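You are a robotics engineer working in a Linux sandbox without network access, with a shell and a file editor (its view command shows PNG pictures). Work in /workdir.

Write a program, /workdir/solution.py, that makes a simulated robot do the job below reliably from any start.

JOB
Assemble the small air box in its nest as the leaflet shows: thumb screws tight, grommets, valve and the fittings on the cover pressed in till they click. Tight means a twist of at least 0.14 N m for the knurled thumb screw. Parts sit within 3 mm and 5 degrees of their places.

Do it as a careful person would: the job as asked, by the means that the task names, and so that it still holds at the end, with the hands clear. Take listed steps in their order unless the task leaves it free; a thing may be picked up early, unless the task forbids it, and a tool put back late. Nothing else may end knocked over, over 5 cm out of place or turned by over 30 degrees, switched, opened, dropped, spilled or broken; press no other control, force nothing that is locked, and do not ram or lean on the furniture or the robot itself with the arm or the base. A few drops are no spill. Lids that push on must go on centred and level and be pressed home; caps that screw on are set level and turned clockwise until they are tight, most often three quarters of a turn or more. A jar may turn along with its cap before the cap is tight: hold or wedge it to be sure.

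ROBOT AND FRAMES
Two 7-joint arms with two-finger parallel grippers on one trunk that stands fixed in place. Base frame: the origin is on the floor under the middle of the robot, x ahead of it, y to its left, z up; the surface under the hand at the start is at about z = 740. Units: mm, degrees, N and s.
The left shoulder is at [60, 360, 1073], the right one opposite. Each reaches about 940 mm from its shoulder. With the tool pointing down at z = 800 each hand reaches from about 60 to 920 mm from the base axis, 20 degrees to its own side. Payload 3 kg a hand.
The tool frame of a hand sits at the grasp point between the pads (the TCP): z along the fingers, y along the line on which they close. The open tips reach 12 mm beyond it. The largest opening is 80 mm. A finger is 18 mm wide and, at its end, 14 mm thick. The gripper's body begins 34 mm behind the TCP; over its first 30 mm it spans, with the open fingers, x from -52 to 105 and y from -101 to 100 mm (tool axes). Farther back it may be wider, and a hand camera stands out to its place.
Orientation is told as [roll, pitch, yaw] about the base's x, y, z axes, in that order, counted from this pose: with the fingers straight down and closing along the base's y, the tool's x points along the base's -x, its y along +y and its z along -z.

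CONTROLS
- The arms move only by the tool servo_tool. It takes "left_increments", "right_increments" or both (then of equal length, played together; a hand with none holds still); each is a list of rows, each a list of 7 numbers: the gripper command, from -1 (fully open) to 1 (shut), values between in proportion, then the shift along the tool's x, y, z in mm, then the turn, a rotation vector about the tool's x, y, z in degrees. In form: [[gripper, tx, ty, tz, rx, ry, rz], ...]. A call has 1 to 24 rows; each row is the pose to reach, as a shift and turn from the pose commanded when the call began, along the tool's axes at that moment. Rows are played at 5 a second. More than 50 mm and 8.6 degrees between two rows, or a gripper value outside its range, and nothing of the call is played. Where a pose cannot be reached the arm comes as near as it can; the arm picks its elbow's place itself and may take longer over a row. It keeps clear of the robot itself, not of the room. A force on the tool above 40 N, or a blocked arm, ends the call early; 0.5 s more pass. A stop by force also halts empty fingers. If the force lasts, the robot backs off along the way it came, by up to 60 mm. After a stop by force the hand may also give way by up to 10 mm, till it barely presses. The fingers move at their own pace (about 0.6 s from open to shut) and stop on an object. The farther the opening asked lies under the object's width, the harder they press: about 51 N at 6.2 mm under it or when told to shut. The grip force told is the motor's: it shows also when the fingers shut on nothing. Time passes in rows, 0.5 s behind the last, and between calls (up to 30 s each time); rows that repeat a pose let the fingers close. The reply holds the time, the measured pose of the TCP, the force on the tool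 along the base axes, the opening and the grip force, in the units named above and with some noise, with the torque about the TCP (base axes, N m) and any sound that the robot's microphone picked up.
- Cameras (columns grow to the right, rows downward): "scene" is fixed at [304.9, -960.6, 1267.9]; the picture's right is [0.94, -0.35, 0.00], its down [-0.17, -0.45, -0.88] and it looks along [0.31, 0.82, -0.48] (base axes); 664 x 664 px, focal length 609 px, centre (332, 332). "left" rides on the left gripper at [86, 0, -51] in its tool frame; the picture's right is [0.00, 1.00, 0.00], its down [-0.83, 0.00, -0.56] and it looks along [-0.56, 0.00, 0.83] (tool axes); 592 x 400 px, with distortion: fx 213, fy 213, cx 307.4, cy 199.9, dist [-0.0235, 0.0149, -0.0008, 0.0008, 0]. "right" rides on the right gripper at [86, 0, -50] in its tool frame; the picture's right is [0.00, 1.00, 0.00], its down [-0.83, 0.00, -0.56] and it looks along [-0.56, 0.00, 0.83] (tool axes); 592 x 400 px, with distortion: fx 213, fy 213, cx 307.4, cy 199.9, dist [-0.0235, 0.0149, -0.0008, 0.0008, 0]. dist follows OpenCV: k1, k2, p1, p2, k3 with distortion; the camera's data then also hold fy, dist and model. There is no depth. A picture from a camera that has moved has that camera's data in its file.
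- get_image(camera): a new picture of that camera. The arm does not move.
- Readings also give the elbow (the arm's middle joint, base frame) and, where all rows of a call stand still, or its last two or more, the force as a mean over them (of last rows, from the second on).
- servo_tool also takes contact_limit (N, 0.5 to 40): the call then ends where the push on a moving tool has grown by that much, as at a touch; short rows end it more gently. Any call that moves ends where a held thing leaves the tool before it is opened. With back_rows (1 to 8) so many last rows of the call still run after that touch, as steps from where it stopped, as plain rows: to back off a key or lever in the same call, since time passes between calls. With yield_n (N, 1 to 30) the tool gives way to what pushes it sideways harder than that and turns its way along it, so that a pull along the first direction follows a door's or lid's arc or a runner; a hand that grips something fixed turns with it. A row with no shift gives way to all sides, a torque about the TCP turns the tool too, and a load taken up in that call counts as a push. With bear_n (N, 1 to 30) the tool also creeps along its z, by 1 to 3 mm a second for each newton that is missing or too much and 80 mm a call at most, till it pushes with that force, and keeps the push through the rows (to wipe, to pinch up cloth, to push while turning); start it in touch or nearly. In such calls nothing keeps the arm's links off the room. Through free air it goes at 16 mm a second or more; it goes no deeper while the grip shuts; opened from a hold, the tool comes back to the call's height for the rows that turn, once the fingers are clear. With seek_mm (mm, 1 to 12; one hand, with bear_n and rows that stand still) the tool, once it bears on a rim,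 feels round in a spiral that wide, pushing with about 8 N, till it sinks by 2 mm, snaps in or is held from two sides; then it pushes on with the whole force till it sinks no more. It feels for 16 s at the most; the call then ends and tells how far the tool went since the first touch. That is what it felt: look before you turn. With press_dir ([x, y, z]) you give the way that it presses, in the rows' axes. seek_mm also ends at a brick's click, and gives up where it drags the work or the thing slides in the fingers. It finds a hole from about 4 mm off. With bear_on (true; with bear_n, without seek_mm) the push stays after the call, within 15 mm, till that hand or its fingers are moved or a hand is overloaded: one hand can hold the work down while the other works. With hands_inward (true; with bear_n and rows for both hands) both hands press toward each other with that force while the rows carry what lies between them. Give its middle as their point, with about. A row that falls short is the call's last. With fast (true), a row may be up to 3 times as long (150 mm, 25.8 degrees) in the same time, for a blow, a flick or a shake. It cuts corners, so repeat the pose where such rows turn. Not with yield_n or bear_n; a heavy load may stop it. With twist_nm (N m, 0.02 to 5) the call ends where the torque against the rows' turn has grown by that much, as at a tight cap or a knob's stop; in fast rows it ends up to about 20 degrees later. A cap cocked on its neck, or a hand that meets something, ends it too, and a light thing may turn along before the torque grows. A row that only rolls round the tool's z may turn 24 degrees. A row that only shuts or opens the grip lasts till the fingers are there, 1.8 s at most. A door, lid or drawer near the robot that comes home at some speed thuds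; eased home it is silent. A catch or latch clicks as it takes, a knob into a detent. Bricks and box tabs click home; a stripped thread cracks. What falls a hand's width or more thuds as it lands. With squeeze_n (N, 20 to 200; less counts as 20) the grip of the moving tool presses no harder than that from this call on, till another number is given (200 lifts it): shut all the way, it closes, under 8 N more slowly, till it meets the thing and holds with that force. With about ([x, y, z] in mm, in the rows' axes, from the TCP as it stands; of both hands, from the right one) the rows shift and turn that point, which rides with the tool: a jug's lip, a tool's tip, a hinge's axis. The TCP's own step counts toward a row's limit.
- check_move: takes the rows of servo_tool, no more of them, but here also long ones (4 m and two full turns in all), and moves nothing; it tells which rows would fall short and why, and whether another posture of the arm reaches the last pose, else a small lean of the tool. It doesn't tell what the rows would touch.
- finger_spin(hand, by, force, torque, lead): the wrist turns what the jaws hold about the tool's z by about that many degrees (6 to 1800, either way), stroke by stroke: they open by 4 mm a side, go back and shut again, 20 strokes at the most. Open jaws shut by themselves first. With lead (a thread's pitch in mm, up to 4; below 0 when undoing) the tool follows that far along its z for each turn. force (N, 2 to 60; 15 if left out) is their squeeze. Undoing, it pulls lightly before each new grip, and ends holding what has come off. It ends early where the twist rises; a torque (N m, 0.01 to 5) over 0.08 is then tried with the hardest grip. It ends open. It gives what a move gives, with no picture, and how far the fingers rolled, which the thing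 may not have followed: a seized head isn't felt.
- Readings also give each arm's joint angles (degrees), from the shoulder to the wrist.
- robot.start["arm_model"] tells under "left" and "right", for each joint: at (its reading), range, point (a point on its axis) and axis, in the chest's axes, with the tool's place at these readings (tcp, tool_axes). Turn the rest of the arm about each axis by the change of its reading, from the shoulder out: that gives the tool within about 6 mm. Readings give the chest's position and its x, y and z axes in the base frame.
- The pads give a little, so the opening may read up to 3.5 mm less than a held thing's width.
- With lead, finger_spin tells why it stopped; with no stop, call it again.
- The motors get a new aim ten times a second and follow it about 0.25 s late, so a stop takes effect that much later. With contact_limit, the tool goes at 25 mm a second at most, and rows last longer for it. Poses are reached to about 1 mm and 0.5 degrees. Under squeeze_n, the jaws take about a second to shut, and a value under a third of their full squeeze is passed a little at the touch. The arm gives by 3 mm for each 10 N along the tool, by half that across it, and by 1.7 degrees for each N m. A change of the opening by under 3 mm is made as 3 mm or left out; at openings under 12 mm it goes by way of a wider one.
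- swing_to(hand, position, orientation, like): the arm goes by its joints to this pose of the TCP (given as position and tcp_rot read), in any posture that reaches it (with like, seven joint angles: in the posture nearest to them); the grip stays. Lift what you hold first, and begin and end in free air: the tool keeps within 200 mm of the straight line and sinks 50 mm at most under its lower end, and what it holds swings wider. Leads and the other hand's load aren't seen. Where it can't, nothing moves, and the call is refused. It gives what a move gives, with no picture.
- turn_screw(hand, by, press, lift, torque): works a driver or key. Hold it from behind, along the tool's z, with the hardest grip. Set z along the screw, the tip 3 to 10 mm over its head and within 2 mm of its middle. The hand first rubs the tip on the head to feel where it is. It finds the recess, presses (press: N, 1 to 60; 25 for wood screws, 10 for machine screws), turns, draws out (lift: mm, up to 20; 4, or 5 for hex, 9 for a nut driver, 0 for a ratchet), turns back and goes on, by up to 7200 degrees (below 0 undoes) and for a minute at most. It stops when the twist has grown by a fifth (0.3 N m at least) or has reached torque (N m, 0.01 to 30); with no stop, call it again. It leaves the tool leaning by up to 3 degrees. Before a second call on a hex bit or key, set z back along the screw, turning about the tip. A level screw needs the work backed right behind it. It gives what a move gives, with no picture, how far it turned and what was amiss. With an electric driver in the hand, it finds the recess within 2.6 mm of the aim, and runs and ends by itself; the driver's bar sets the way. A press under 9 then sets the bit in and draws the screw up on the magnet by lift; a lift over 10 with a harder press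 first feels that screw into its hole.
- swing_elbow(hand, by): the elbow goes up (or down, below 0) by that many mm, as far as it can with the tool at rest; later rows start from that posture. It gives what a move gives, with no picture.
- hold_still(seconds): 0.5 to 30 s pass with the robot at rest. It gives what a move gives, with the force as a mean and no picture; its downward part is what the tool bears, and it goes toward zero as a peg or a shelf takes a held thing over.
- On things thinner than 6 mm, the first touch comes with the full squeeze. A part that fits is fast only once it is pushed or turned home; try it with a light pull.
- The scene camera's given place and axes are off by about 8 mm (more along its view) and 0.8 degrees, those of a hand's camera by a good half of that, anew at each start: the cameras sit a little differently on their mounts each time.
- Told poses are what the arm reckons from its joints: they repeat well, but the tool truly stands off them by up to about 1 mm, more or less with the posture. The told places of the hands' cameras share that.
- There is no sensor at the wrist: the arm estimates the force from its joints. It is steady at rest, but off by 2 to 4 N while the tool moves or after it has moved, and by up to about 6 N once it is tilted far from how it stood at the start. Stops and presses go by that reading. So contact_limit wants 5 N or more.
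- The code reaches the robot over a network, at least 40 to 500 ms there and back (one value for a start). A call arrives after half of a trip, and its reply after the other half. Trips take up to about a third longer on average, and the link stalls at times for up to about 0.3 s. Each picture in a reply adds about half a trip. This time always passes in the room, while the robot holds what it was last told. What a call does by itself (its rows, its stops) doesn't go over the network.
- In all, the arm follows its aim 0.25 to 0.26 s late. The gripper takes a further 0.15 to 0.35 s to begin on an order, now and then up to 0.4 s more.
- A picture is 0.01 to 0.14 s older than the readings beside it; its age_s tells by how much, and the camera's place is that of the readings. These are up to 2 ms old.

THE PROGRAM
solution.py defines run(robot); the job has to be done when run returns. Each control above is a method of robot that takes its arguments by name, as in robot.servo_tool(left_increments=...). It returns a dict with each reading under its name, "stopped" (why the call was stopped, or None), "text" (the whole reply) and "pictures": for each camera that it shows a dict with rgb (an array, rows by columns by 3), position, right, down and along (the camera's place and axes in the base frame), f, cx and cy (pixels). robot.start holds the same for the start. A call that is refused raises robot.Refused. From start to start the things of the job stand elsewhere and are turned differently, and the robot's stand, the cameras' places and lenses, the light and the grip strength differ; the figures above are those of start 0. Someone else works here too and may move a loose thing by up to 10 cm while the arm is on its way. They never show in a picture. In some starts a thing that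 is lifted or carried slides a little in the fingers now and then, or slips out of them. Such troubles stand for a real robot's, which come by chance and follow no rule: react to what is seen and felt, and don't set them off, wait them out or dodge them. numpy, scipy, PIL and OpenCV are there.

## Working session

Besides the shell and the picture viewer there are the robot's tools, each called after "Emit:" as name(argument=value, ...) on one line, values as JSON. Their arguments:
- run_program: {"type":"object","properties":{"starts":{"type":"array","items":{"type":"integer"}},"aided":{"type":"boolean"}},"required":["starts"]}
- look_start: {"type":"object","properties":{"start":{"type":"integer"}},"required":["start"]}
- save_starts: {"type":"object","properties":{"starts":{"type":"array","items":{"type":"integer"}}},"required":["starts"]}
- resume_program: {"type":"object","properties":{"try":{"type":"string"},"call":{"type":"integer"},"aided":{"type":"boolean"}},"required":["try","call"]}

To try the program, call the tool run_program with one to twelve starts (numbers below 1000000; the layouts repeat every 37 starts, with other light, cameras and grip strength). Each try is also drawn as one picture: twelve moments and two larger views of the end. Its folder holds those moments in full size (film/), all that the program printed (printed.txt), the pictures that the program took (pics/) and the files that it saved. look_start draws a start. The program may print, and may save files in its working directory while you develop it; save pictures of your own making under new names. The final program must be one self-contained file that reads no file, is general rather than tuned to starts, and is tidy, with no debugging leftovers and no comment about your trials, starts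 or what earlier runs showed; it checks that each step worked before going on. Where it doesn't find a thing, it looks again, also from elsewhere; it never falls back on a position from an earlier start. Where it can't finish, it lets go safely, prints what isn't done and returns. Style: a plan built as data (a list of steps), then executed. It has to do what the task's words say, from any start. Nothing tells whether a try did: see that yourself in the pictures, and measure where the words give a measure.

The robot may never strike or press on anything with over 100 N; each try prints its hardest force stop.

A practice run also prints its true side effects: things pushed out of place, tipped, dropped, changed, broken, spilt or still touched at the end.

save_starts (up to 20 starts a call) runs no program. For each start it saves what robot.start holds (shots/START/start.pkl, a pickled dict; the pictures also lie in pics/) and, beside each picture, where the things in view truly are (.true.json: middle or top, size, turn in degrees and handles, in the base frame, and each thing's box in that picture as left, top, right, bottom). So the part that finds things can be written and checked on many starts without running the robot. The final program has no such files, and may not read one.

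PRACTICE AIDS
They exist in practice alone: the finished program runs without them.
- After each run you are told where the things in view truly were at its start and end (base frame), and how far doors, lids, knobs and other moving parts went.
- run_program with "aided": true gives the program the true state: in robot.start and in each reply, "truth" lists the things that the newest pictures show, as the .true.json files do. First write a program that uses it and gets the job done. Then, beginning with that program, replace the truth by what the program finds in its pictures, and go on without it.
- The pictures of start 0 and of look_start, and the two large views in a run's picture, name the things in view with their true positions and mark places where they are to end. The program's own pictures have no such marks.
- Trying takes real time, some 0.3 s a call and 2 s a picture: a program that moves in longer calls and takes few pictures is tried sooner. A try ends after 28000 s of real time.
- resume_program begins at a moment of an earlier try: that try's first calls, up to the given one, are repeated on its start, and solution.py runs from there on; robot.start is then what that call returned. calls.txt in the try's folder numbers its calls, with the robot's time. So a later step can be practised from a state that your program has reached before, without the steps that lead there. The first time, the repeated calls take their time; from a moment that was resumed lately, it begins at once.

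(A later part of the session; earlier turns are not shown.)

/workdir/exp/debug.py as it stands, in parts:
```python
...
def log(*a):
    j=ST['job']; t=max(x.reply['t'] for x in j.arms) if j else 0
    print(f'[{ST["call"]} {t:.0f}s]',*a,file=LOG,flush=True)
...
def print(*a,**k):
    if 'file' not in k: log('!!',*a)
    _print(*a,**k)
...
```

```bash
cd /workdir && ls -l --time-style=full-iso runs/051*/state*.pkl runs/051*/solution.py runs/051*/film.png runs/051*/calls.txt | awk '{print substr($7,1,8),$9}' | sort; uptime; cut -c1-200 runs/051*/log.txt | grep -v "load \|sighted\|measured\|stance\|swing" | sed -n '191,$p' | grep -v "truth  \|jaws\|truth spin"; sed -n '/^\[1190/,/^\[1198/p' runs/051*/log.txt | cut -c1-200
```

```text
00:00:00 runs/051_start124/calls.txt
00:00:00 runs/051_start124/film.png
02:55:36 runs/051_start124/solution.py
03:11:47 runs/051_start124/state25.pkl
03:11:55 runs/051_start124/state26.pkl
03:14:30 runs/051_start124/state2.pkl
03:14:36 runs/051_start124/state4.pkl
03:14:42 runs/051_start124/state6.pkl
03:14:49 runs/051_start124/state8.pkl
03:15:11 runs/051_start124/state10.pkl
03:15:31 runs/051_start124/state12.pkl
03:15:48 runs/051_start124/state18.pkl
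03:15:50 runs/051_start124/state27.pkl
03:23:09 runs/051_start124/state28.pkl
03:23:27 runs/051_start124/state29.pkl
03:25:38 runs/051_start124/state30.pkl
03:33:10 runs/051_start124/state31.pkl
03:33:25 runs/051_start124/state32.pkl
03:36:08 runs/051_start124/state33.pkl
03:42:03 runs/051_start124/state34.pkl
03:42:17 runs/051_start124/state35.pkl
03:44:01 runs/051_start124/state36.pkl
03:52:15 runs/051_start124/state37.pkl
04:07:25 runs/051_start124/state38.pkl
04:17:31 runs/051_start124/state39.pkl
04:27:13 runs/051_start124/state40.pkl
 04:41:07 up 17:59,  0 users,  load average: 0.00, 0.00, 0.00
[1333 2508s]     bear(25, 6){'bear_on': True} d[ 0.4 -1.  -1.6] z841.9 F[-6.3  3.  25.8]
[1333 2508s]   steadied ('left', 'd28y-105', array([-71.3,  21.4, 101.9]))
[1334 2508s]       truth steady bu z771y14 z771y-53 z782y-136 gr 766 766 766 sc 483,170,819t0 484,30,822t0 637,170,822t0 638,30,819t0 co 561,100,832 ho 
[1339 2514s]     feel -1.1 z842.4 xy[-0.1 -0.9] 
[1345 2521s]     grip True w20.9/21.3 gf39.4
[1346 2521s]       truth grip bu z771y-53 z771y14 z782y-136 gr 766 766 766 sc 484,30,822t0 484,170,819t0 638,30,819t0 638,170,822t0 co 561,99,832 ho 561,100
[1347 2521s]      stopped: the twist at the wrist rose to the torque asked for
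[1347 2594s]     spin 1092.0 z843.3 other [-4.5, 1.8, 25.2]
[1353 2602s]     grip True w20.7/21.3 gf39.3
[1355 2606s]     turn 26 tz0.07 gf37.6
[1356 2608s]     turn 17 tz-0.13 gf39.3
[1359 2610s] STEP 40 tighten screw try 1 cpu 32
[1364 2621s]   steady
[1367 2630s]     feel 6.3 z841.9 xy[-0.   0.3] touch
[1368 2632s]     bear(25, 6){'bear_on': True} d[ 0.8  1.1 -0.2] z841.7 F[ -7.7 -11.4  20.8]
[1368 2632s]   steadied ('right', 'd28y90', array([ 71.9, -43.1, 101.7]))
[1369 2632s]       truth steady bu z771y-53 z771y14 z782y-136 gr 766 766 766 sc 483,30,819t0 483,170,819t0 637,30,819t0 637,170,822t0 co 561,99,832 ho 
[1374 2638s]     feel 0.1 z843.6 xy[0.1 1.1] 
[1380 2645s]     grip True w20.5/21.3 gf38.0
[1381 2645s]       truth grip bu z771y-53 z771y14 z782y-136 gr 766 766 766 sc 483,30,819t0 483,170,819t0 637,30,819t0 637,170,822t0 co 561,100,832 ho 
[1382 2709s]     spin 1020.0 z841.8 other [-5.4, -9.4, 21.9]
[1384 2709s]      stopped: the twist at the wrist rose to the torque asked for
[1384 2737s]     spin 92.0 z841.7 other [-5.3, -9.3, 21.9]
[1390 2744s]     grip True w20.3/21.3 gf37.7
[1392 2746s]     turn 5 tz0.18 gf37.7
[1393 2748s]     turn 17 tz-0.03 gf38.0
[1402 2764s] !! FAILED at 41 t=2764 cpu=33 mem=211
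[1190 2034s]     load [-0.2  0.1 -0. ] [ 0.3 -2.7 -0.2] s0.58 w20.5 gf38.8
[1190 2034s]   insert
[1192 2041s]   steady
[1193 2041s]       swing_elbow
[1194 2043s]       swing_elbow
[1197 2052s]     feel 9.2 z843.8 xy[1.8 0.5] touch
[1197 2052s]   steadied ('right', 'u13y60', array([ 80.1, -23. , 103.8]))
[1198 2052s]       truth steady bu z771y-53 z771y14 z782y-136 gr 766 766 766 sc 483,30,822t0 483,170,822t0 637,30,822t0 637,169,850t3 co 560,100,832 ho 560,100
```

```bash
cd /workdir
for r in runs/030_* runs/032_* runs/042_*; do [ -f $r/log.txt ] || continue; grep -q "heard.*pop" $r/log.txt || continue; echo "== $r"; awk '/STEP/{s=$0} {a[NR]=$0} /heard.*pop/{print "  " substr(s,1,50); for(i=NR-2;i<=NR;i++) print "      " substr(a[i],1,120); getline; print "      " substr($0,1,120)}' $r/log.txt; done
```

```text
== runs/032_start105
  [897 1721s] STEP 19 fit_part screw try 1 cpu 101
      [935 1789s]     feel 8.7 z853.5 xy[-0.2  0.4] touch
      [940 1796s]     feel -0.2 z844.6 xy[-0.1 -0.3] 
      [941 1796s]      heard pop
      [942 1798s]      heard pop
== runs/032_start110
  [907 1760s] STEP 23 fit_part screw try 1 cpu 77
      [994 1916s]     sighted cover [-0.2  0.6 -0.2] -0.4 s0.48 n1
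      [996 1920s]     feel 0.1 z847.6 xy[0.4 0.4] 
      [998 1921s]      heard pop
      [998 1922s]   released at [ 68.4 -76.9  65.5] tilt 0.2
  [1014 1955s] STEP 24 run_down screw try 1 cpu 96
      [1021 1965s]     feel -0.4 z846.3 xy[-0.4  0. ] 
      [1022 1966s]     grip True w20.4/21.3 gf32.2
      [1024 1967s]      heard pop
      [1024 1967s]      stopped: it has come off its thread and is still held
== runs/032_start74
  [1108 2577s] STEP 30 tighten screw try 1 cpu 95
      [1114 2588s]     sighted cover [ 1.8 -0.7  0.1] -0.3 s0.53 n1
      [1117 2594s]     feel -0.4 z840.8 xy[0.4 0.7] 
      [1118 2594s]      heard pop
      [1118 2595s]     jaws 0 tz-0.09
  [1108 2577s] STEP 30 tighten screw try 1 cpu 95
      [1118 2594s]      heard pop
      
      [1119 2595s]      heard pop
      [1119 2595s]      stopped: stopped in row 3 (left hand): the torque grew by the amount asked; the commanded pose is now 
  [1128 2619s] STEP 10 press bush try 2 cpu 96
      [1130 2621s]       swing_elbow
      [1133 2634s]     feel 5.6 z797.1 xy[-0.  -1.2] touch
      [1134 2634s]      heard pop
      [1134 2634s]      stopped: stopped in row 4 (left hand): the force on the tool passed its limit at 40 N (the readings ar
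== runs/032_start77
  [632 1132s] STEP 18 fit_part cover try 1 cpu 55
      [661 1187s]     load [-0.1 -0.2 -0.1] [ 0.  -0.1  0.1] s0.56 w45.7 gf40.2
      [667 1197s]     feel 0.0 z855.7 xy[-0.3  0.8] touch
      [668 1197s]      heard pop
      [669 1200s]   released at [-1.7  0.3 62.6] tilt 0.2
== runs/032_start79
  [451 801s] STEP 5 fit_part grommet try 4 cpu 99
      [682 1186s]     feel -0.3 z778.0 xy[-0.2 -0.3] 
      [683 1188s]     grip True w19.9/21.6 gf27.6
      [684 1188s]      heard pop
      [685 1189s]     load [-0.2 -0.2  0.1] [ 0.   1.6 -0. ] s0.48 w19.9 gf26.9
  [732 1267s] STEP 1 fit_part grommet try 3 cpu 147
      [927 1626s]     feel -0.5 z779.5 xy[ 0.8 -0.3] 
      [928 1628s]     grip True w21.1/21.6 gf27.3
      [929 1628s]      heard pop
      [930 1629s]     load [-0.2 -0.2 -0.3] [-0.4  1.4  0. ] s0.42 w21.1 gf27.1
  [1026 1814s] STEP 3 fit_part grommet try 5 cpu 203
      [1245 2185s]     load [ 0.1 -0.3 -0.1] [ 0.1  7.7 -0. ] s0.46 w21.1 gf27.9
      [1245 2185s]   insert
      [1246 2185s]      heard pop
      [1247 2186s]       swing_elbow
== runs/032_start81
  [1138 1712s] STEP 13 fit_part baffle try 4 cpu 141
      [1191 1794s]   way L* w76/80 u1y175-u1y175 t0 (4.5/6.0)
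      [1200 1818s]     feel -0.4 z772.9 xy[ 0.1 -0. ] 
      [1201 1818s]      heard pop, pop
      [1201 1821s]     grip False w0.9/75.7 gf15.4
== runs/042_start115
  [469 875s] STEP 5 fit_part grommet try 2 cpu 90
      [785 1443s]     load [-0.1 -0.  -0.1] [-0.1  6.2  0. ] s0.39 w19.8 gf27.6
      [785 1443s]   insert
      [786 1443s]      heard pop, pop
      [788 1448s]     load [-0.  -0.2 -0. ] [ 0.5  4.9 -0.1] s0.41 w19.8 gf27.1
  [1206 2086s] STEP 5 fit_part grommet try 3 cpu 148
      [1368 2385s]     feel -0.5 z779.0 xy[-0.5  0. ] 
      [1370 2388s]     grip True w21.1/21.6 gf27.3
      [1371 2388s]      heard pop
      [1372 2390s]     load [-0.4  0.1 -0.2] [-0.2  3.5  0. ] s0.55 w21.0 gf27.5
  [1489 2572s] STEP 3 fit_part grommet try 4 cpu 176
      [2058 3575s]     load [-0.2  0.1 -0.1] [ 0.1  5.6 -0. ] s0.42 w20.9 gf28.1
      [2058 3575s]   insert
      [2059 3575s]      heard pop
      [2061 3580s]     load [0.1 0.4 0.7] [-0.1  1.5  0. ] s0.21 w20.9 gf27.8
== runs/042_start117
  [1137 1923s] STEP 32 tighten screw try 1 cpu 93
      [1145 1932s]      stopped: stopped in row 1 (right hand): the held thing left the tool; the commanded pose is now the me
      [1146 1934s]     grip True w20.5/21.3 gf33.4
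      [1147 1934s]      heard pop
      [1147 1934s]      stopped: it has come off its thread and is still held
== runs/042_start122
  [520 851s] STEP 15 press valve try 1 cpu 54
      [524 857s]      stopped: stopped in row 3 (left hand): the force on the tool passed its limit at 40 N (the readings are 
      [524 858s]     bear(30, 8) d[ 0.7  0.6 -0.5] z782.6 F[ 0.4  0.2 -1.6]
      [526 859s]      heard pop
      [526 860s] STEP 16 fit_part grid try 1 cpu 54
  [1574 2726s] STEP 31 tighten screw try 1 cpu 121
      [1583 2737s]      stopped: stopped in row 1 (left hand): the held thing left the tool; the commanded pose is now the mea
      [1584 2740s]     grip True w20.5/21.3 gf33.6
      [1585 2740s]      heard pop
      [1585 2740s]      stopped: it has come off its thread and is still held
== runs/042_start123
  [608 973s] STEP 14 fit_part valve try 1 cpu 47
      [638 1031s]     sighted housing [-0.7  0.6  0.4] -0.0 s0.45 n1
      [642 1037s]     feel 0.2 z784.6 xy[-0.4 -0.3] 
      [646 1041s]      heard pop
      [646 1043s]     feel 6.2 z779.8 xy[ 0.9 -0.6] touch
```

```bash
cd /workdir && ls -l --time-style=full-iso runs/030*/state*.pkl | awk '{print substr($7,1,8),$9}' | sort | sed 's/runs.*state//' | tr '\n' ' '; grep STEP runs/030*/log.txt | awk '{print $2,$4,$5,$6}' | tr '\n' ';'
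```

```text
19:04:04 33.pkl 19:06:18 34.pkl 19:06:33 35.pkl 19:17:15 36.pkl 19:17:30 37.pkl 19:18:09 38.pkl 19:18:25 39.pkl 19:19:13 40.pkl 19:19:28 41.pkl 2033s] 33 fit_part elbow;2193s] 34 press elbow;2201s] 35 fit_part sensor;3067s] 36 press sensor;3077s] 37 fit_part straightener;3128s] 38 press straightener;3136s] 39 fit_part cap;3190s] 40 press cap;3198s] 41 hands_clear try;
```

```bash
cd /workdir && sed -n '/^\[1574 /,/^\[1720 /p' runs/042_start122/log.txt | cut -c1-150 | grep -v "swing\|stance" | head -60; echo; sed -n '/^\[1137 /,/^\[1175 /p' runs/042_start117/log.txt | cut -c1-150 | grep -v "swing\|stance"| head -40; grep -h "spin " runs/042_start1{17,22,23,24}/log.txt | awk '{print $4}' | tr '\n' ' '
```

```text
[1574 2726s] STEP 31 tighten screw try 1 cpu 121
[1574 2726s]   upright left d0y-135
[1577 2730s]     sighted screw [-0.2  0.3 -0.1] -0.0 s0.64 n1
[1581 2736s]     feel -0.1 z843.4 xy[-0.2 -0. ] 
[1583 2737s]      stopped: stopped in row 1 (left hand): the held thing left the tool; the commanded pose is now the measured one
[1584 2740s]     grip True w20.5/21.3 gf33.6
[1585 2740s]      heard pop
[1585 2740s]      stopped: it has come off its thread and is still held
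[1585 2798s]     spin 859.0 z842.7
[1586 2798s]      stopped: it has come off its thread and is still held
[1586 2801s]     spin 2.0 z842.7
[1587 2801s]      stopped: it has come off its thread and is still held
[1587 2805s]     spin 11.0 z842.5
[1588 2805s]      stopped: it has come off its thread and is still held
[1588 2808s]     spin 2.0 z842.5
[1589 2809s]     jaws 32 tz0.13
[1589 2809s] !! tighten: a screw does not draw down
[1590 2810s] STEP 2 press grommet try 3 cpu 121
[1590 2810s]   upright left False
[1590 2810s] STEP 4 press grommet try 6 cpu 121
[1590 2810s]   upright left False
[1590 2810s] STEP 6 press grommet try 3 cpu 122
[1590 2810s]   upright left False
[1590 2810s] STEP 8 press bush try 3 cpu 122
[1590 2810s]   upright left d0y-90
[1593 2818s]     feel 4.3 z795.8 xy[ 0.2 -0.5] touch
[1594 2820s]     bear(30, 8) d[ 0.8  0.1 -0.3] z795.5 F[-8.5  3.4 29.4]
[1595 2821s] STEP 10 press bush try 4 cpu 122
[1595 2821s]   upright left d0y-75
[1598 2829s]     feel 5.2 z796.7 xy[ 1.3 -1.9] touch
[1599 2829s]      stopped: stopped in row 4 (left hand): the force on the tool passed its limit at 40 N (the readings are from after the stop); the co
[1599 2830s]     bear(30, 8) d[ 1.7 -1.6  0.2] z796.9 F[ 1.3 -0.1  0.5]
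[1600 2832s] STEP 12 press bush try 3 cpu 122
[1600 2832s]   upright left d0y-105
[1603 2839s]     feel 4.3 z795.8 xy[ 0.5 -0.1] touch
[1604 2839s]      stopped: stopped in row 8 (left hand): the force on the tool passed its limit at 40 N (the readings are from after the stop); the co
[1604 2842s]     bear(30, 8) d[ 1.7 -0.5  0. ] z795.8 F[-0.9  2.6  3.3]
[1605 2843s] STEP 15 press valve try 3 cpu 122
[1605 2843s]   upright left False
[1605 2843s] STEP 31 tighten screw try 2 cpu 122
[1605 2843s]   upright left d0y-105
[1608 2846s]     sighted screw [ 0.5  1.4 -0.5] -0.0 s0.49 n1
[1612 2853s]     feel -0.4 z843.1 xy[-0.4  0.2] 
[1618 2860s]     grip True w20.5/21.3 gf34.1
[1619 2860s]      stopped: the twist at the wrist rose to the torque asked for
[1619 2886s]     spin 220.0 z843.2
[1620 2887s]     jaws 32 tz0.15
[1623 2889s]      stopped: stopped in row 1 (left hand): the held thing left the tool; the commanded pose is now the measured one
[1624 2891s]     grip True w20.5/21.3 gf33.7
[1625 2892s]     jaws 0 tz-0.02
[1626 2892s]      stopped: stopped in row 3 (left hand): the torque grew by the amount asked; the commanded pose is now the measured one
[1626 2894s]     turn 6 tz0.11 gf34.0
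[1627 2896s]     turn 18 tz0.01 gf34.2
[1628 2897s]     jaws 32 tz0.01
[1629 2898s] STEP 32 tighten screw try 1 cpu 122
[1629 2898s]   upright left d0y-120
[1632 2902s]     sighted screw [ 0.4  0.4 -0.3] -0.0 s0.67 n1
[1636 2908s]     feel -0.0 z843.5 xy[-0.7 -0.2] 
[1642 2916s]     grip True w20.5/21.3 gf37.6
[1643 2978s]     spin 1040.0 z840.1

[1137 1923s] STEP 32 tighten screw try 1 cpu 93
[1137 1923s]   upright right d0y-30
[1140 1927s]     sighted screw [ 0.7 -0.2  0.1] 0.0 s0.68 n1
[1142 1930s]     feel -0.1 z843.4 xy[0.2 0.3] 
[1145 1932s]      stopped: stopped in row 1 (right hand): the held thing left the tool; the commanded pose is now the measured one
[1146 1934s]     grip True w20.5/21.3 gf33.4
[1147 1934s]      heard pop
[1147 1934s]      stopped: it has come off its thread and is still held
[1147 1968s]     spin 410.0 z843.3
[1148 1968s]      stopped: the twist at the wrist rose to the torque asked for
[1148 2016s]     spin 647.0 z842.3
[1149 2016s]     jaws 32 tz-0.04
[1153 2022s]     grip True w20.3/21.3 gf33.3
[1154 2023s]     jaws 0 tz0.02
[1155 2023s]      stopped: stopped in row 2 (right hand): the torque grew by the amount asked; the commanded pose is now the measured one
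[1155 2024s]     turn 2 tz0.18 gf33.2
[1156 2026s]     turn 17 tz-0.35 gf34.0
[1157 2027s]     jaws 32 tz-0.09
[1157 2027s] STEP 2 press grommet try 2 cpu 94
[1157 2027s]   upright left False
[1157 2027s] STEP 4 press grommet try 2 cpu 94
[1157 2027s]   upright left False
[1157 2027s] STEP 6 press grommet try 2 cpu 94
[1157 2027s]   upright left False
[1157 2027s] STEP 8 press bush try 2 cpu 94
[1157 2027s]   upright right d0y90
[1160 2036s]     feel -0.7 z790.8 xy[-0.7  0.4] 
[1171 2053s]   measured bush[527.6 165.6 772.2] t6 s0.00 local [-115.4  -32.1   32.2] moved 3.5 6 (was s0.39)
[1171 2053s]   REFUTED bush[525.7 168.2 771. ] t0 s0.39
[1171 2053s] !! press: the bush does not sit as deep as it should
[1172 2054s] STEP 2 press grommet try 3 cpu 94
[1172 2054s]   upright left False
[1172 2054s] STEP 7 fit_part bush try 2 cpu 94
[1172 2054s]   look over [376. 676.  18. 318.]
[1194 2088s]   stock(8 views): | missing ['bush']
[1194 2088s]   look over [ 450.  750. -100.  200.]
[1215 2116s]   stock(8 views): | missing ['bush']
[1215 2116s]   look over [450. 750. 160. 460.]
[1235 2148s]   stock(8 views): | missing ['bush']
[1235 2148s]   look over [ 260.  530. -100.  200.]
900.0 900.0 900.0 900.0 950.0 135.0 410.0 647.0 900.0 900.0 900.0 900.0 859.0 2.0 11.0 2.0 220.0 1040.0 32.0 1000.0 87.0 960.0 118.0 900.0 900.0 900.0 900.0 900.0 900.0 900.0 
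```

```bash
cd /workdir && cat > tools/pace.py <<'EOF'
import sys,glob,os,re
for d in sys.argv[1:]:
    d=glob.glob('/workdir/runs/'+d+'*')[0]; T={}
    for l in open(d+'/log.txt'):
        m=re.match(r'\[(\d+) (\d+)s\] STEP (\d+) (\w+) (\w*)',l)
        if m and int(m[3]) not in T and os.path.exists(f'{d}/state{m[3]}.pkl'): T[int(m[3])]=(int(m[2]),os.path.getmtime(f'{d}/state{m[3]}.pkl'),m[4][:5]+'-'+m[5][:4])
    v=sorted(T.items(),key=lambda kv:kv[1][0])
    print(d[-14:],' '.join(f'{n}:{a[2]} {b[0]-a[0]}s x{(b[1]-a[1])/max(b[0]-a[0],1):.1f};' for (n,a),(_,b) in zip(v,v[1:]) if b[0]-a[0]>20))
EOF
python3 tools/pace.py 042_start122 042_start124 032_start83 049 029 
```

```text
s/042_start122 1:fit_p-grom 51s x0.9; 3:fit_p-grom 70s x0.8; 5:fit_p-grom 143s x0.8; 7:fit_p-bush 71s x0.8; 9:fit_p-bush 68s x0.7; 11:fit_p-bush 66s x0.7; 13:fit_p-baff 76s x0.9; 14:fit_p-valv 74s x0.9; 16:fit_p-grid 888s x0.8; 17:fit_p-filt 74s x0.7; 18:fit_p-cove 188s x0.7; 20:fit_p-scre 55s x0.7; 21:start-scre 70s x1.3; 23:fit_p-scre 57s x0.7; 24:start-scre 71s x1.3; 26:fit_p-scre 64s x0.8; 27:start-scre 73s x1.5; 29:fit_p-scre 194s x0.8; 30:start-scre 80s x1.5; 31:tight-scre 172s x2.1; 32:tight-scre 117s x1.4; 33:tight-scre 117s x1.6; 34:tight-scre 119s x1.6; 35:fit_p-bung 147s x1.1; 37:fit_p-elbo 196s x0.8; 39:fit_p-sens 1110s x0.7; 41:fit_p-stra 68s x0.7; 43:fit_p-cap 64s x0.8;
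s/042_start124 1:fit_p-grom 47s x1.0; 3:fit_p-grom 76s x0.9; 5:fit_p-grom 71s x0.9; 7:fit_p-bush 75s x0.7; 9:fit_p-bush 140s x0.9; 11:fit_p-bush 61s x0.7; 13:fit_p-baff 319s x0.7; 14:fit_p-valv 90s x1.0; 16:fit_p-grid 78s x0.7; 17:fit_p-filt 63s x0.7; 18:fit_p-cove 73s x0.8; 20:fit_p-scre 49s x0.9; 21:start-scre 68s x1.5; 23:fit_p-scre 56s x0.9; 24:start-scre 67s x1.6; 26:fit_p-scre 54s x0.8; 27:start-scre 68s x1.4; 29:fit_p-scre 113s x0.8; 30:start-scre 75s x1.4;
ns/032_start83 1:fit_p-grom 54s x1.1; 3:fit_p-grom 64s x0.9; 5:fit_p-grom 69s x0.9; 7:fit_p-bush 67s x0.8; 9:fit_p-bush 68s x0.8; 11:fit_p-bush 121s x0.8; 13:fit_p-baff 73s x0.8; 14:fit_p-valv 300s x0.8; 16:fit_p-grid 56s x0.7; 17:fit_p-filt 67s x0.7; 18:fit_p-cove 60s x0.9; 19:fit_p-scre 57s x0.8; 20:run_d-scre 146s x1.7; 21:fit_p-scre 61s x0.8; 22:run_d-scre 164s x1.4; 23:fit_p-scre 95s x0.7; 24:run_d-scre 167s x1.7; 25:fit_p-scre 615s x0.8; 26:run_d-scre 162s x1.8; 27:tight-scre 22s x1.4; 28:tight-scre 27s x1.2; 30:tight-scre 24s x1.1; 31:fit_p-bung 72s x1.4; 33:fit_p-elbo 242s x0.9; 35:fit_p-sens 69s x1.3; 37:fit_p-stra 64s x0.8; 39:fit_p-cap 47s x1.1;
s/049_start123 17:fit_p-valv 292s x1.2; 8:press-bush 69s x1.1; 7:fit_p-bush 162s x0.7; 10:press-bush 69s x1.1; 9:fit_p-bush 201s x0.9; 12:press-bush 42s x0.8; 11:fit_p-bush 215s x0.7;Traceback (most recent call last):
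  File "/workdir/tools/pace.py", line 4, in <module>
    for l in open(d+'/log.txt'):
             ~~~~^^^^^^^^^^^^^^
FileNotFoundError: [Errno 2] No such file or directory: '/workdir/runs/029_start0/log.txt'
```

```bash
cd /workdir
cat src/30_view.py
```

```text
# ------------------------------------------------------------------ pictures

def sample(image, uv, how=cv2.INTER_LINEAR):
    """The image's values at pixel positions (0 outside it)."""
    at = np.asarray(uv, "f4").reshape(-1, 2)
    padded = np.pad(at, ((0, -len(at) % 256 or 256), (0, 0))).reshape(-1, 256, 2)
    values = cv2.remap(image, padded, None, how).reshape(-1, *image.shape[2:])
    return values[:len(at)].reshape(uv.shape[:-1] + image.shape[2:])


class Rig:
    """The corrections to an arm's told places: of its camera on the tool, and of the tool in the room."""

    def __init__(self):
        self.mount, self.offset = np.eye(4), np.zeros(3)


class View:
    """A picture from a hand's camera, with the told pose of the tool."""

    def __init__(self, picture, rig, tool, opening):
        self.rgb, self.rig, self.tool, self.opening = picture["rgb"], rig, tool, opening
        u, _, vt = np.linalg.svd(np.array([picture[k] for k in ("right", "down", "along")], float).T)
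        self.camera = frame(CAMERA, tool[:3, :3].T @ u @ vt)
        self.f = np.array([picture["f"], picture.get("fy", picture["f"])], float)
        self.centre = np.array([picture["cx"], picture["cy"]], float)
        self.dist = np.array(picture.get("dist", [0] * 5), float)
        self._edges = self._free = self._colours = None

    @property
    def pose(self):
        pose = self.tool @ self.camera @ self.rig.mount
        pose[:3, 3] += self.rig.offset
        return pose

    @property
    def eye(self):
        return self.pose[:3, 3]

    def from_tool(self, squash=1.0):
        """The same view in the frame of the camera's hand, whose jaws may squash things to a share of their width."""
        view = copy.copy(self)
        view.tool = frame(-self.rig.offset, np.diag([1, squash, 1]))
        return view

    def project(self, points):
        pose = self.pose
        q = (points - pose[:3, 3]) @ pose[:3, :3]
        z = np.maximum(q[..., 2], 1e-3)
        x, y = np.clip(q[..., 0] / z, -2.5, 2.5), np.clip(q[..., 1] / z, -2.5, 2.5)
        k1, k2, p1, p2, k3 = self.dist
        r2 = x * x + y * y
        radial = 1 + r2 * (k1 + r2 * (k2 + r2 * k3))
        return np.stack([x * radial + 2 * p1 * x * y + p2 * (r2 + 2 * x * x),
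                         y * radial + p1 * (r2 + 2 * y * y) + 2 * p2 * x * y], -1) * self.f + self.centre

    @property
    def free(self):
        """Where the picture is not covered by the camera's own hand."""
        if self._free is None:
            covered = np.ones(self.rgb.shape[:2], "u1")
            covered[1:352, 1:-1] = 0
            for box in finger_boxes(self.opening):
                corners = self.from_tool().project(np.array(list(itertools.product(*box.T))))
                cv2.fillConvexPoly(covered, cv2.convexHull(np.round(corners).astype("i4")), 1)
            self._free = 1 - cv2.dilate(covered, np.ones((5, 5), "u1"))
        return self._free

    def shows(self, points):
        return sample(self.free, self.project(points), cv2.INTER_NEAREST) > 0

    def edges(self, uv=None):
        """The relative contrast at pixels, as a vector at twice the gradient's angle."""
        if self._edges is None:
            image = cv2.GaussianBlur(self.rgb.astype("f4"), (0, 0), 0.6)
            gx, gy = (cv2.Scharr(image, -1, *d, scale=1 / 32) for d in ((1, 0), (0, 1)))
            doubled = np.dstack([(gx * gx - gy * gy).mean(2), (2 * gx * gy).mean(2)])
            level = cv2.blur(image.mean(2), (5, 5)) + 60
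            doubled /= (np.sqrt(np.hypot(doubled[..., 0], doubled[..., 1]) + 1e-6) * level)[..., None]
            self._edges = (doubled * 1e4).astype("i2")
        return (self._edges if uv is None else sample(self._edges, uv)) * np.float32(1e-4)

    def colours(self, uv=None):
        """The colours at pixels, relative to the bare table in the same light."""
        if self._colours is None:
            image = cv2.GaussianBlur(self.rgb.astype("f4"), (0, 0), 0.7)
            grey = image[:260:4, ::4].reshape(-1, 3)
            grey = grey[grey.min(1) >= min(0.72, np.percentile(grey.min(1) / (grey.max(1) + 1), 90)) * grey.max(1)]
            image /= np.median(grey[grey.sum(1) >= np.percentile(grey.sum(1), 60)], 0) + 1
            light = cv2.morphologyEx(cv2.blur(image.max(2), (5, 5)), cv2.MORPH_CLOSE, np.ones((51, 51), "u1"))
            self._colours = (160 * image / cv2.blur(light, (15, 15)).clip(0.65, 1.2)[..., None]).clip(0, 255).astype("u1")
        return (self._colours if uv is None else sample(self._colours, uv)) / np.float32(160)


FAINT = 0.02        # the relative contrast at which an edge counts half


@dataclass(eq=False)
class Thing:
    kind: str
    shape: Shape
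    pose: np.ndarray
    score: float = 0.0

    @property
    def middle(self):
        return place(self.pose, self.shape.middle)

    @property
    def skin(self):
        return place(self.pose, self.shape.skin)

    def at(self, pose):
        return Thing(self.kind, self.shape, pose, self.score)

    def hides(self, points, eye):
        back = inverse(self.pose)
        sight, middle = unit(points - eye), self.middle - eye
        near = np.flatnonzero((np.linalg.norm(np.cross(sight, middle), axis=1) < self.shape.radius)
                              & (np.linalg.norm(points - eye, axis=1) > np.linalg.norm(middle) - self.shape.radius))
        hidden = np.zeros(len(points), bool)
        hidden[near] = self.shape.hides(place(back, points[near]), place(back, eye))
        return hidden


def seen_edges(thing, view, others=()):
    """The thing's edge samples that a view should show, and the weight of each."""
    i, silhouette = thing.shape.outline(place(inverse(thing.pose), view.eye))
    points = place(thing.pose, thing.shape.points[i])
    keep = view.shows(points)
    for other in others:
        keep[keep] = ~other.hides(points[keep], view.eye)
    return i[keep], (thing.shape.lengths[i] * np.where(silhouette, 1.0, 0.6))[keep]


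def edge_pixels(thing, view, i):
    """Edge samples as points, pixels, normals in the picture and pixels per mm along those normals."""
    points = place(thing.pose, thing.shape.points[i])
    uv = view.project(points)
    slopes = np.stack([view.project(points + 0.1 * axis) - uv for axis in (X, Y, Z)], -1) * 10
    along = unit(np.einsum("nij,nj->ni", slopes, thing.shape.tangents[i] @ thing.pose[:3, :3].T))
    normals = np.c_[-along[:, 1], along[:, 0]]
    return points, uv, normals, np.einsum("ni,nij->nj", normals, slopes)


def doubled(normals):
    return np.stack([normals[..., 0] ** 2 - normals[..., 1] ** 2, 2 * normals[..., 0] * normals[..., 1]], -1)


def match_edges(thing, view, i, reach):
    """Looks for each edge sample across its line: its point, pixels per mm, offset in pixels and strength."""
    points, uv, normals, slopes = edge_pixels(thing, view, i)
    steps = np.arange(-np.ceil(reach) - 1, np.ceil(reach) + 2)
    contrast = np.sum(view.edges(uv[:, None] + normals[:, None] * steps[:, None])
                      * doubled(normals)[:, None], -1).clip(0)
    before, here, after = contrast[:, :-2], contrast[:, 1:-1], contrast[:, 2:]
    strength = np.where((here >= before) & (here > after), here ** 2 / (here ** 2 + FAINT ** 2), 0)
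    offsets = steps[1:-1] + 0.5 * (after - before) / np.maximum(2 * here - before - after, 1e-6)
    best = np.argmax(strength * (0.3 + here) / (1 + (offsets / (0.6 * reach)) ** 2), axis=1)
    rows = np.arange(len(i))
    return points, slopes, offsets[rows, best].clip(-reach - 1, reach + 1), strength[rows, best]


def robust_solve(J, offsets, weights, scale, prior, wish=0.0):
    """Least squares with outliers weighed down; prior is each unknown's stiffness toward its wish."""
    x = np.zeros(J.shape[1])
    for _ in range(3):
        w = weights / (1 + ((offsets - J @ x) / scale) ** 2) ** 2
        x = np.linalg.solve(J.T @ (J * w[:, None]) + np.diag(prior), J.T @ (w * offsets) + prior * wish)
    return x


def motion_rows(points, slopes, about):
    """Pixels per mm of shift and per degree of turn about a point."""
    return np.c_[slopes, np.radians(np.cross(points - about, slopes))]


def nudged(T, x, about):
    return shifted(twisted(T, turn(unit(x[3:]), np.linalg.norm(x[3:])), about), x[:3])


ANY_WAY = np.array([1, 1, 1, 0.1, 0.1, 0.1]) * 0.3      # stiffness against shifts and turns in a fit
LEVEL = np.array([0.3, 0.3, 0.3, 1e9, 1e9, 0.03])
RESTING = np.array([0.3, 0.3, 1e9, 1e9, 1e9, 0.03])
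SLIDING = np.array([1, 1, 1e9, 1e9, 1e9, 1])
NEARLY = np.array([3, 3, 10, 1e9, 1e9, 3])
IN_JAWS = np.array([6, 3, 1.5, 1, 0.15, 1])             # in the tool frame


def fit(thing, views, others=(), reaches=(6, 4, 3, 2, 1.5), stiff=ANY_WAY, anchor=None):
    """The thing moved onto the edges in the views, and drawn toward the anchor's pose if there is one.
    Its score is the share of its edges that are there."""
    thing = thing.at(thing.pose)
    others = [o for o in others if o is not thing]
    seen = looked_from = None
    for reach in reaches:
        if seen is None or gap(looked_from, thing.pose)[0] > 3 or gap(looked_from, thing.pose)[1] > 4:
            seen, looked_from = [(v, *seen_edges(thing, v, others)) for v in views], thing.pose
            seen = [s for s in seen if len(s[1]) > 5]
        if not seen:
            thing.score = 0.0
            return thing
        points, slopes, offsets, strength = map(np.concatenate,
                                                zip(*(match_edges(thing, v, i, reach) for v, i, _ in seen)))
        weights = np.concatenate([w for _, _, w in seen])
        J = motion_rows(points, slopes, thing.middle)
        wish = np.r_[anchor.middle - thing.middle, rotvec(anchor.pose[:3, :3] @ thing.pose[:3, :3].T)] if anchor else 0.0
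        x = robust_solve(J, offsets, weights * strength, max(0.7 * reach, 1.0), stiff, wish)
        thing.pose = nudged(thing.pose, x, thing.middle)
    thing.score = np.sum(weights * strength * np.exp(-0.5 * ((offsets - J @ x) / 0.8) ** 2)) / (weights.sum() + 15)
    return thing


def pad_edges():
    """Edges of the dark pads on the open fingers, in the tool frame."""
    lines = np.array([((9, 41.5, 9.4), (9, 47, 9.4)), ((9, 49.1, -4), (9, 49.1, 7)),
                      ((-9, 41.5, -5.2), (-9, 46.5, -5.2)), ((6, 48.2, -5.6), (-7, 48.2, -5.6))])
    a, b = np.concatenate([lines, lines * (1, -1, 1)]).transpose(1, 0, 2)
    points = a + (b - a) * np.linspace(0, 1, 5)[:, None, None]
    return Thing("pads", SimpleNamespace(points=points.reshape(-1, 3), tangents=np.tile(unit(b - a), (5, 1))), np.eye(4))


def calibrate(things, views, reaches=(18, 15, 12, 10, 8, 6, 5, 5, 4, 3, 2, 2, 1.5)):
    """Fits things that rest on the table as one, together with the rigs of the views, which also show the pads."""
    rigs, about, pads = list(dict.fromkeys(v.rig for v in views)), things[0].middle, pad_edges()
    prior = np.concatenate([RESTING] + [[15.0] * 3 + [300.0] * 3 + [150.0] * 3] * len(rigs))
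    seen = [(t, v, *seen_edges(t, v, [o for o in things if o is not t])) for t in things for v in views]
    seen, on_pads = [s for s in seen if len(s[2]) > 20], []
    for rig in rigs:
        view = next(v for v in views if v.rig is rig).from_tool()
        view.rgb, view._edges = sum(v.rgb / np.float32(sum(w.rig is rig for w in views)) for v in views if v.rig is rig), None
        on_pads.append((pads, view, np.arange(len(pads.shape.points)), 100))
    for reach in reaches:
        rows = []
        for thing, view, i, weights in seen + on_pads * (reach < 6):
            if thing is pads:
                view.tool = frame(-view.rig.offset)
            points, slopes, offsets, strength = match_edges(thing, view, i, reach)
            J, k = np.zeros((len(i), len(prior))), 6 + 9 * rigs.index(view.rig)
            J[:, k:k + 6] = -motion_rows(place(inverse(view.pose), points), slopes @ view.pose[:3, :3], 0)
            if thing is not pads:
                J[:, :6], J[:, k + 6:k + 9] = motion_rows(points, slopes, about), -slopes
            rows.append((J, offsets, weights * strength))
        wish = np.concatenate([np.zeros(6)] + [-np.r_[rig.mount[:3, 3], rotvec(rig.mount[:3, :3]), rig.offset] for rig in rigs])
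        x = robust_solve(*map(np.concatenate, zip(*rows)), max(0.7 * reach, 1.0), prior, wish)
        for thing in things:
            thing.pose = nudged(thing.pose, x[:6], about)
        for rig, step in zip(rigs, x[6:].reshape(-1, 9)):
            rig.mount, rig.offset = rig.mount @ nudged(np.eye(4), step[:6], np.zeros(3)), rig.offset + step[6:]
    for view in views:
        view._free = None
```

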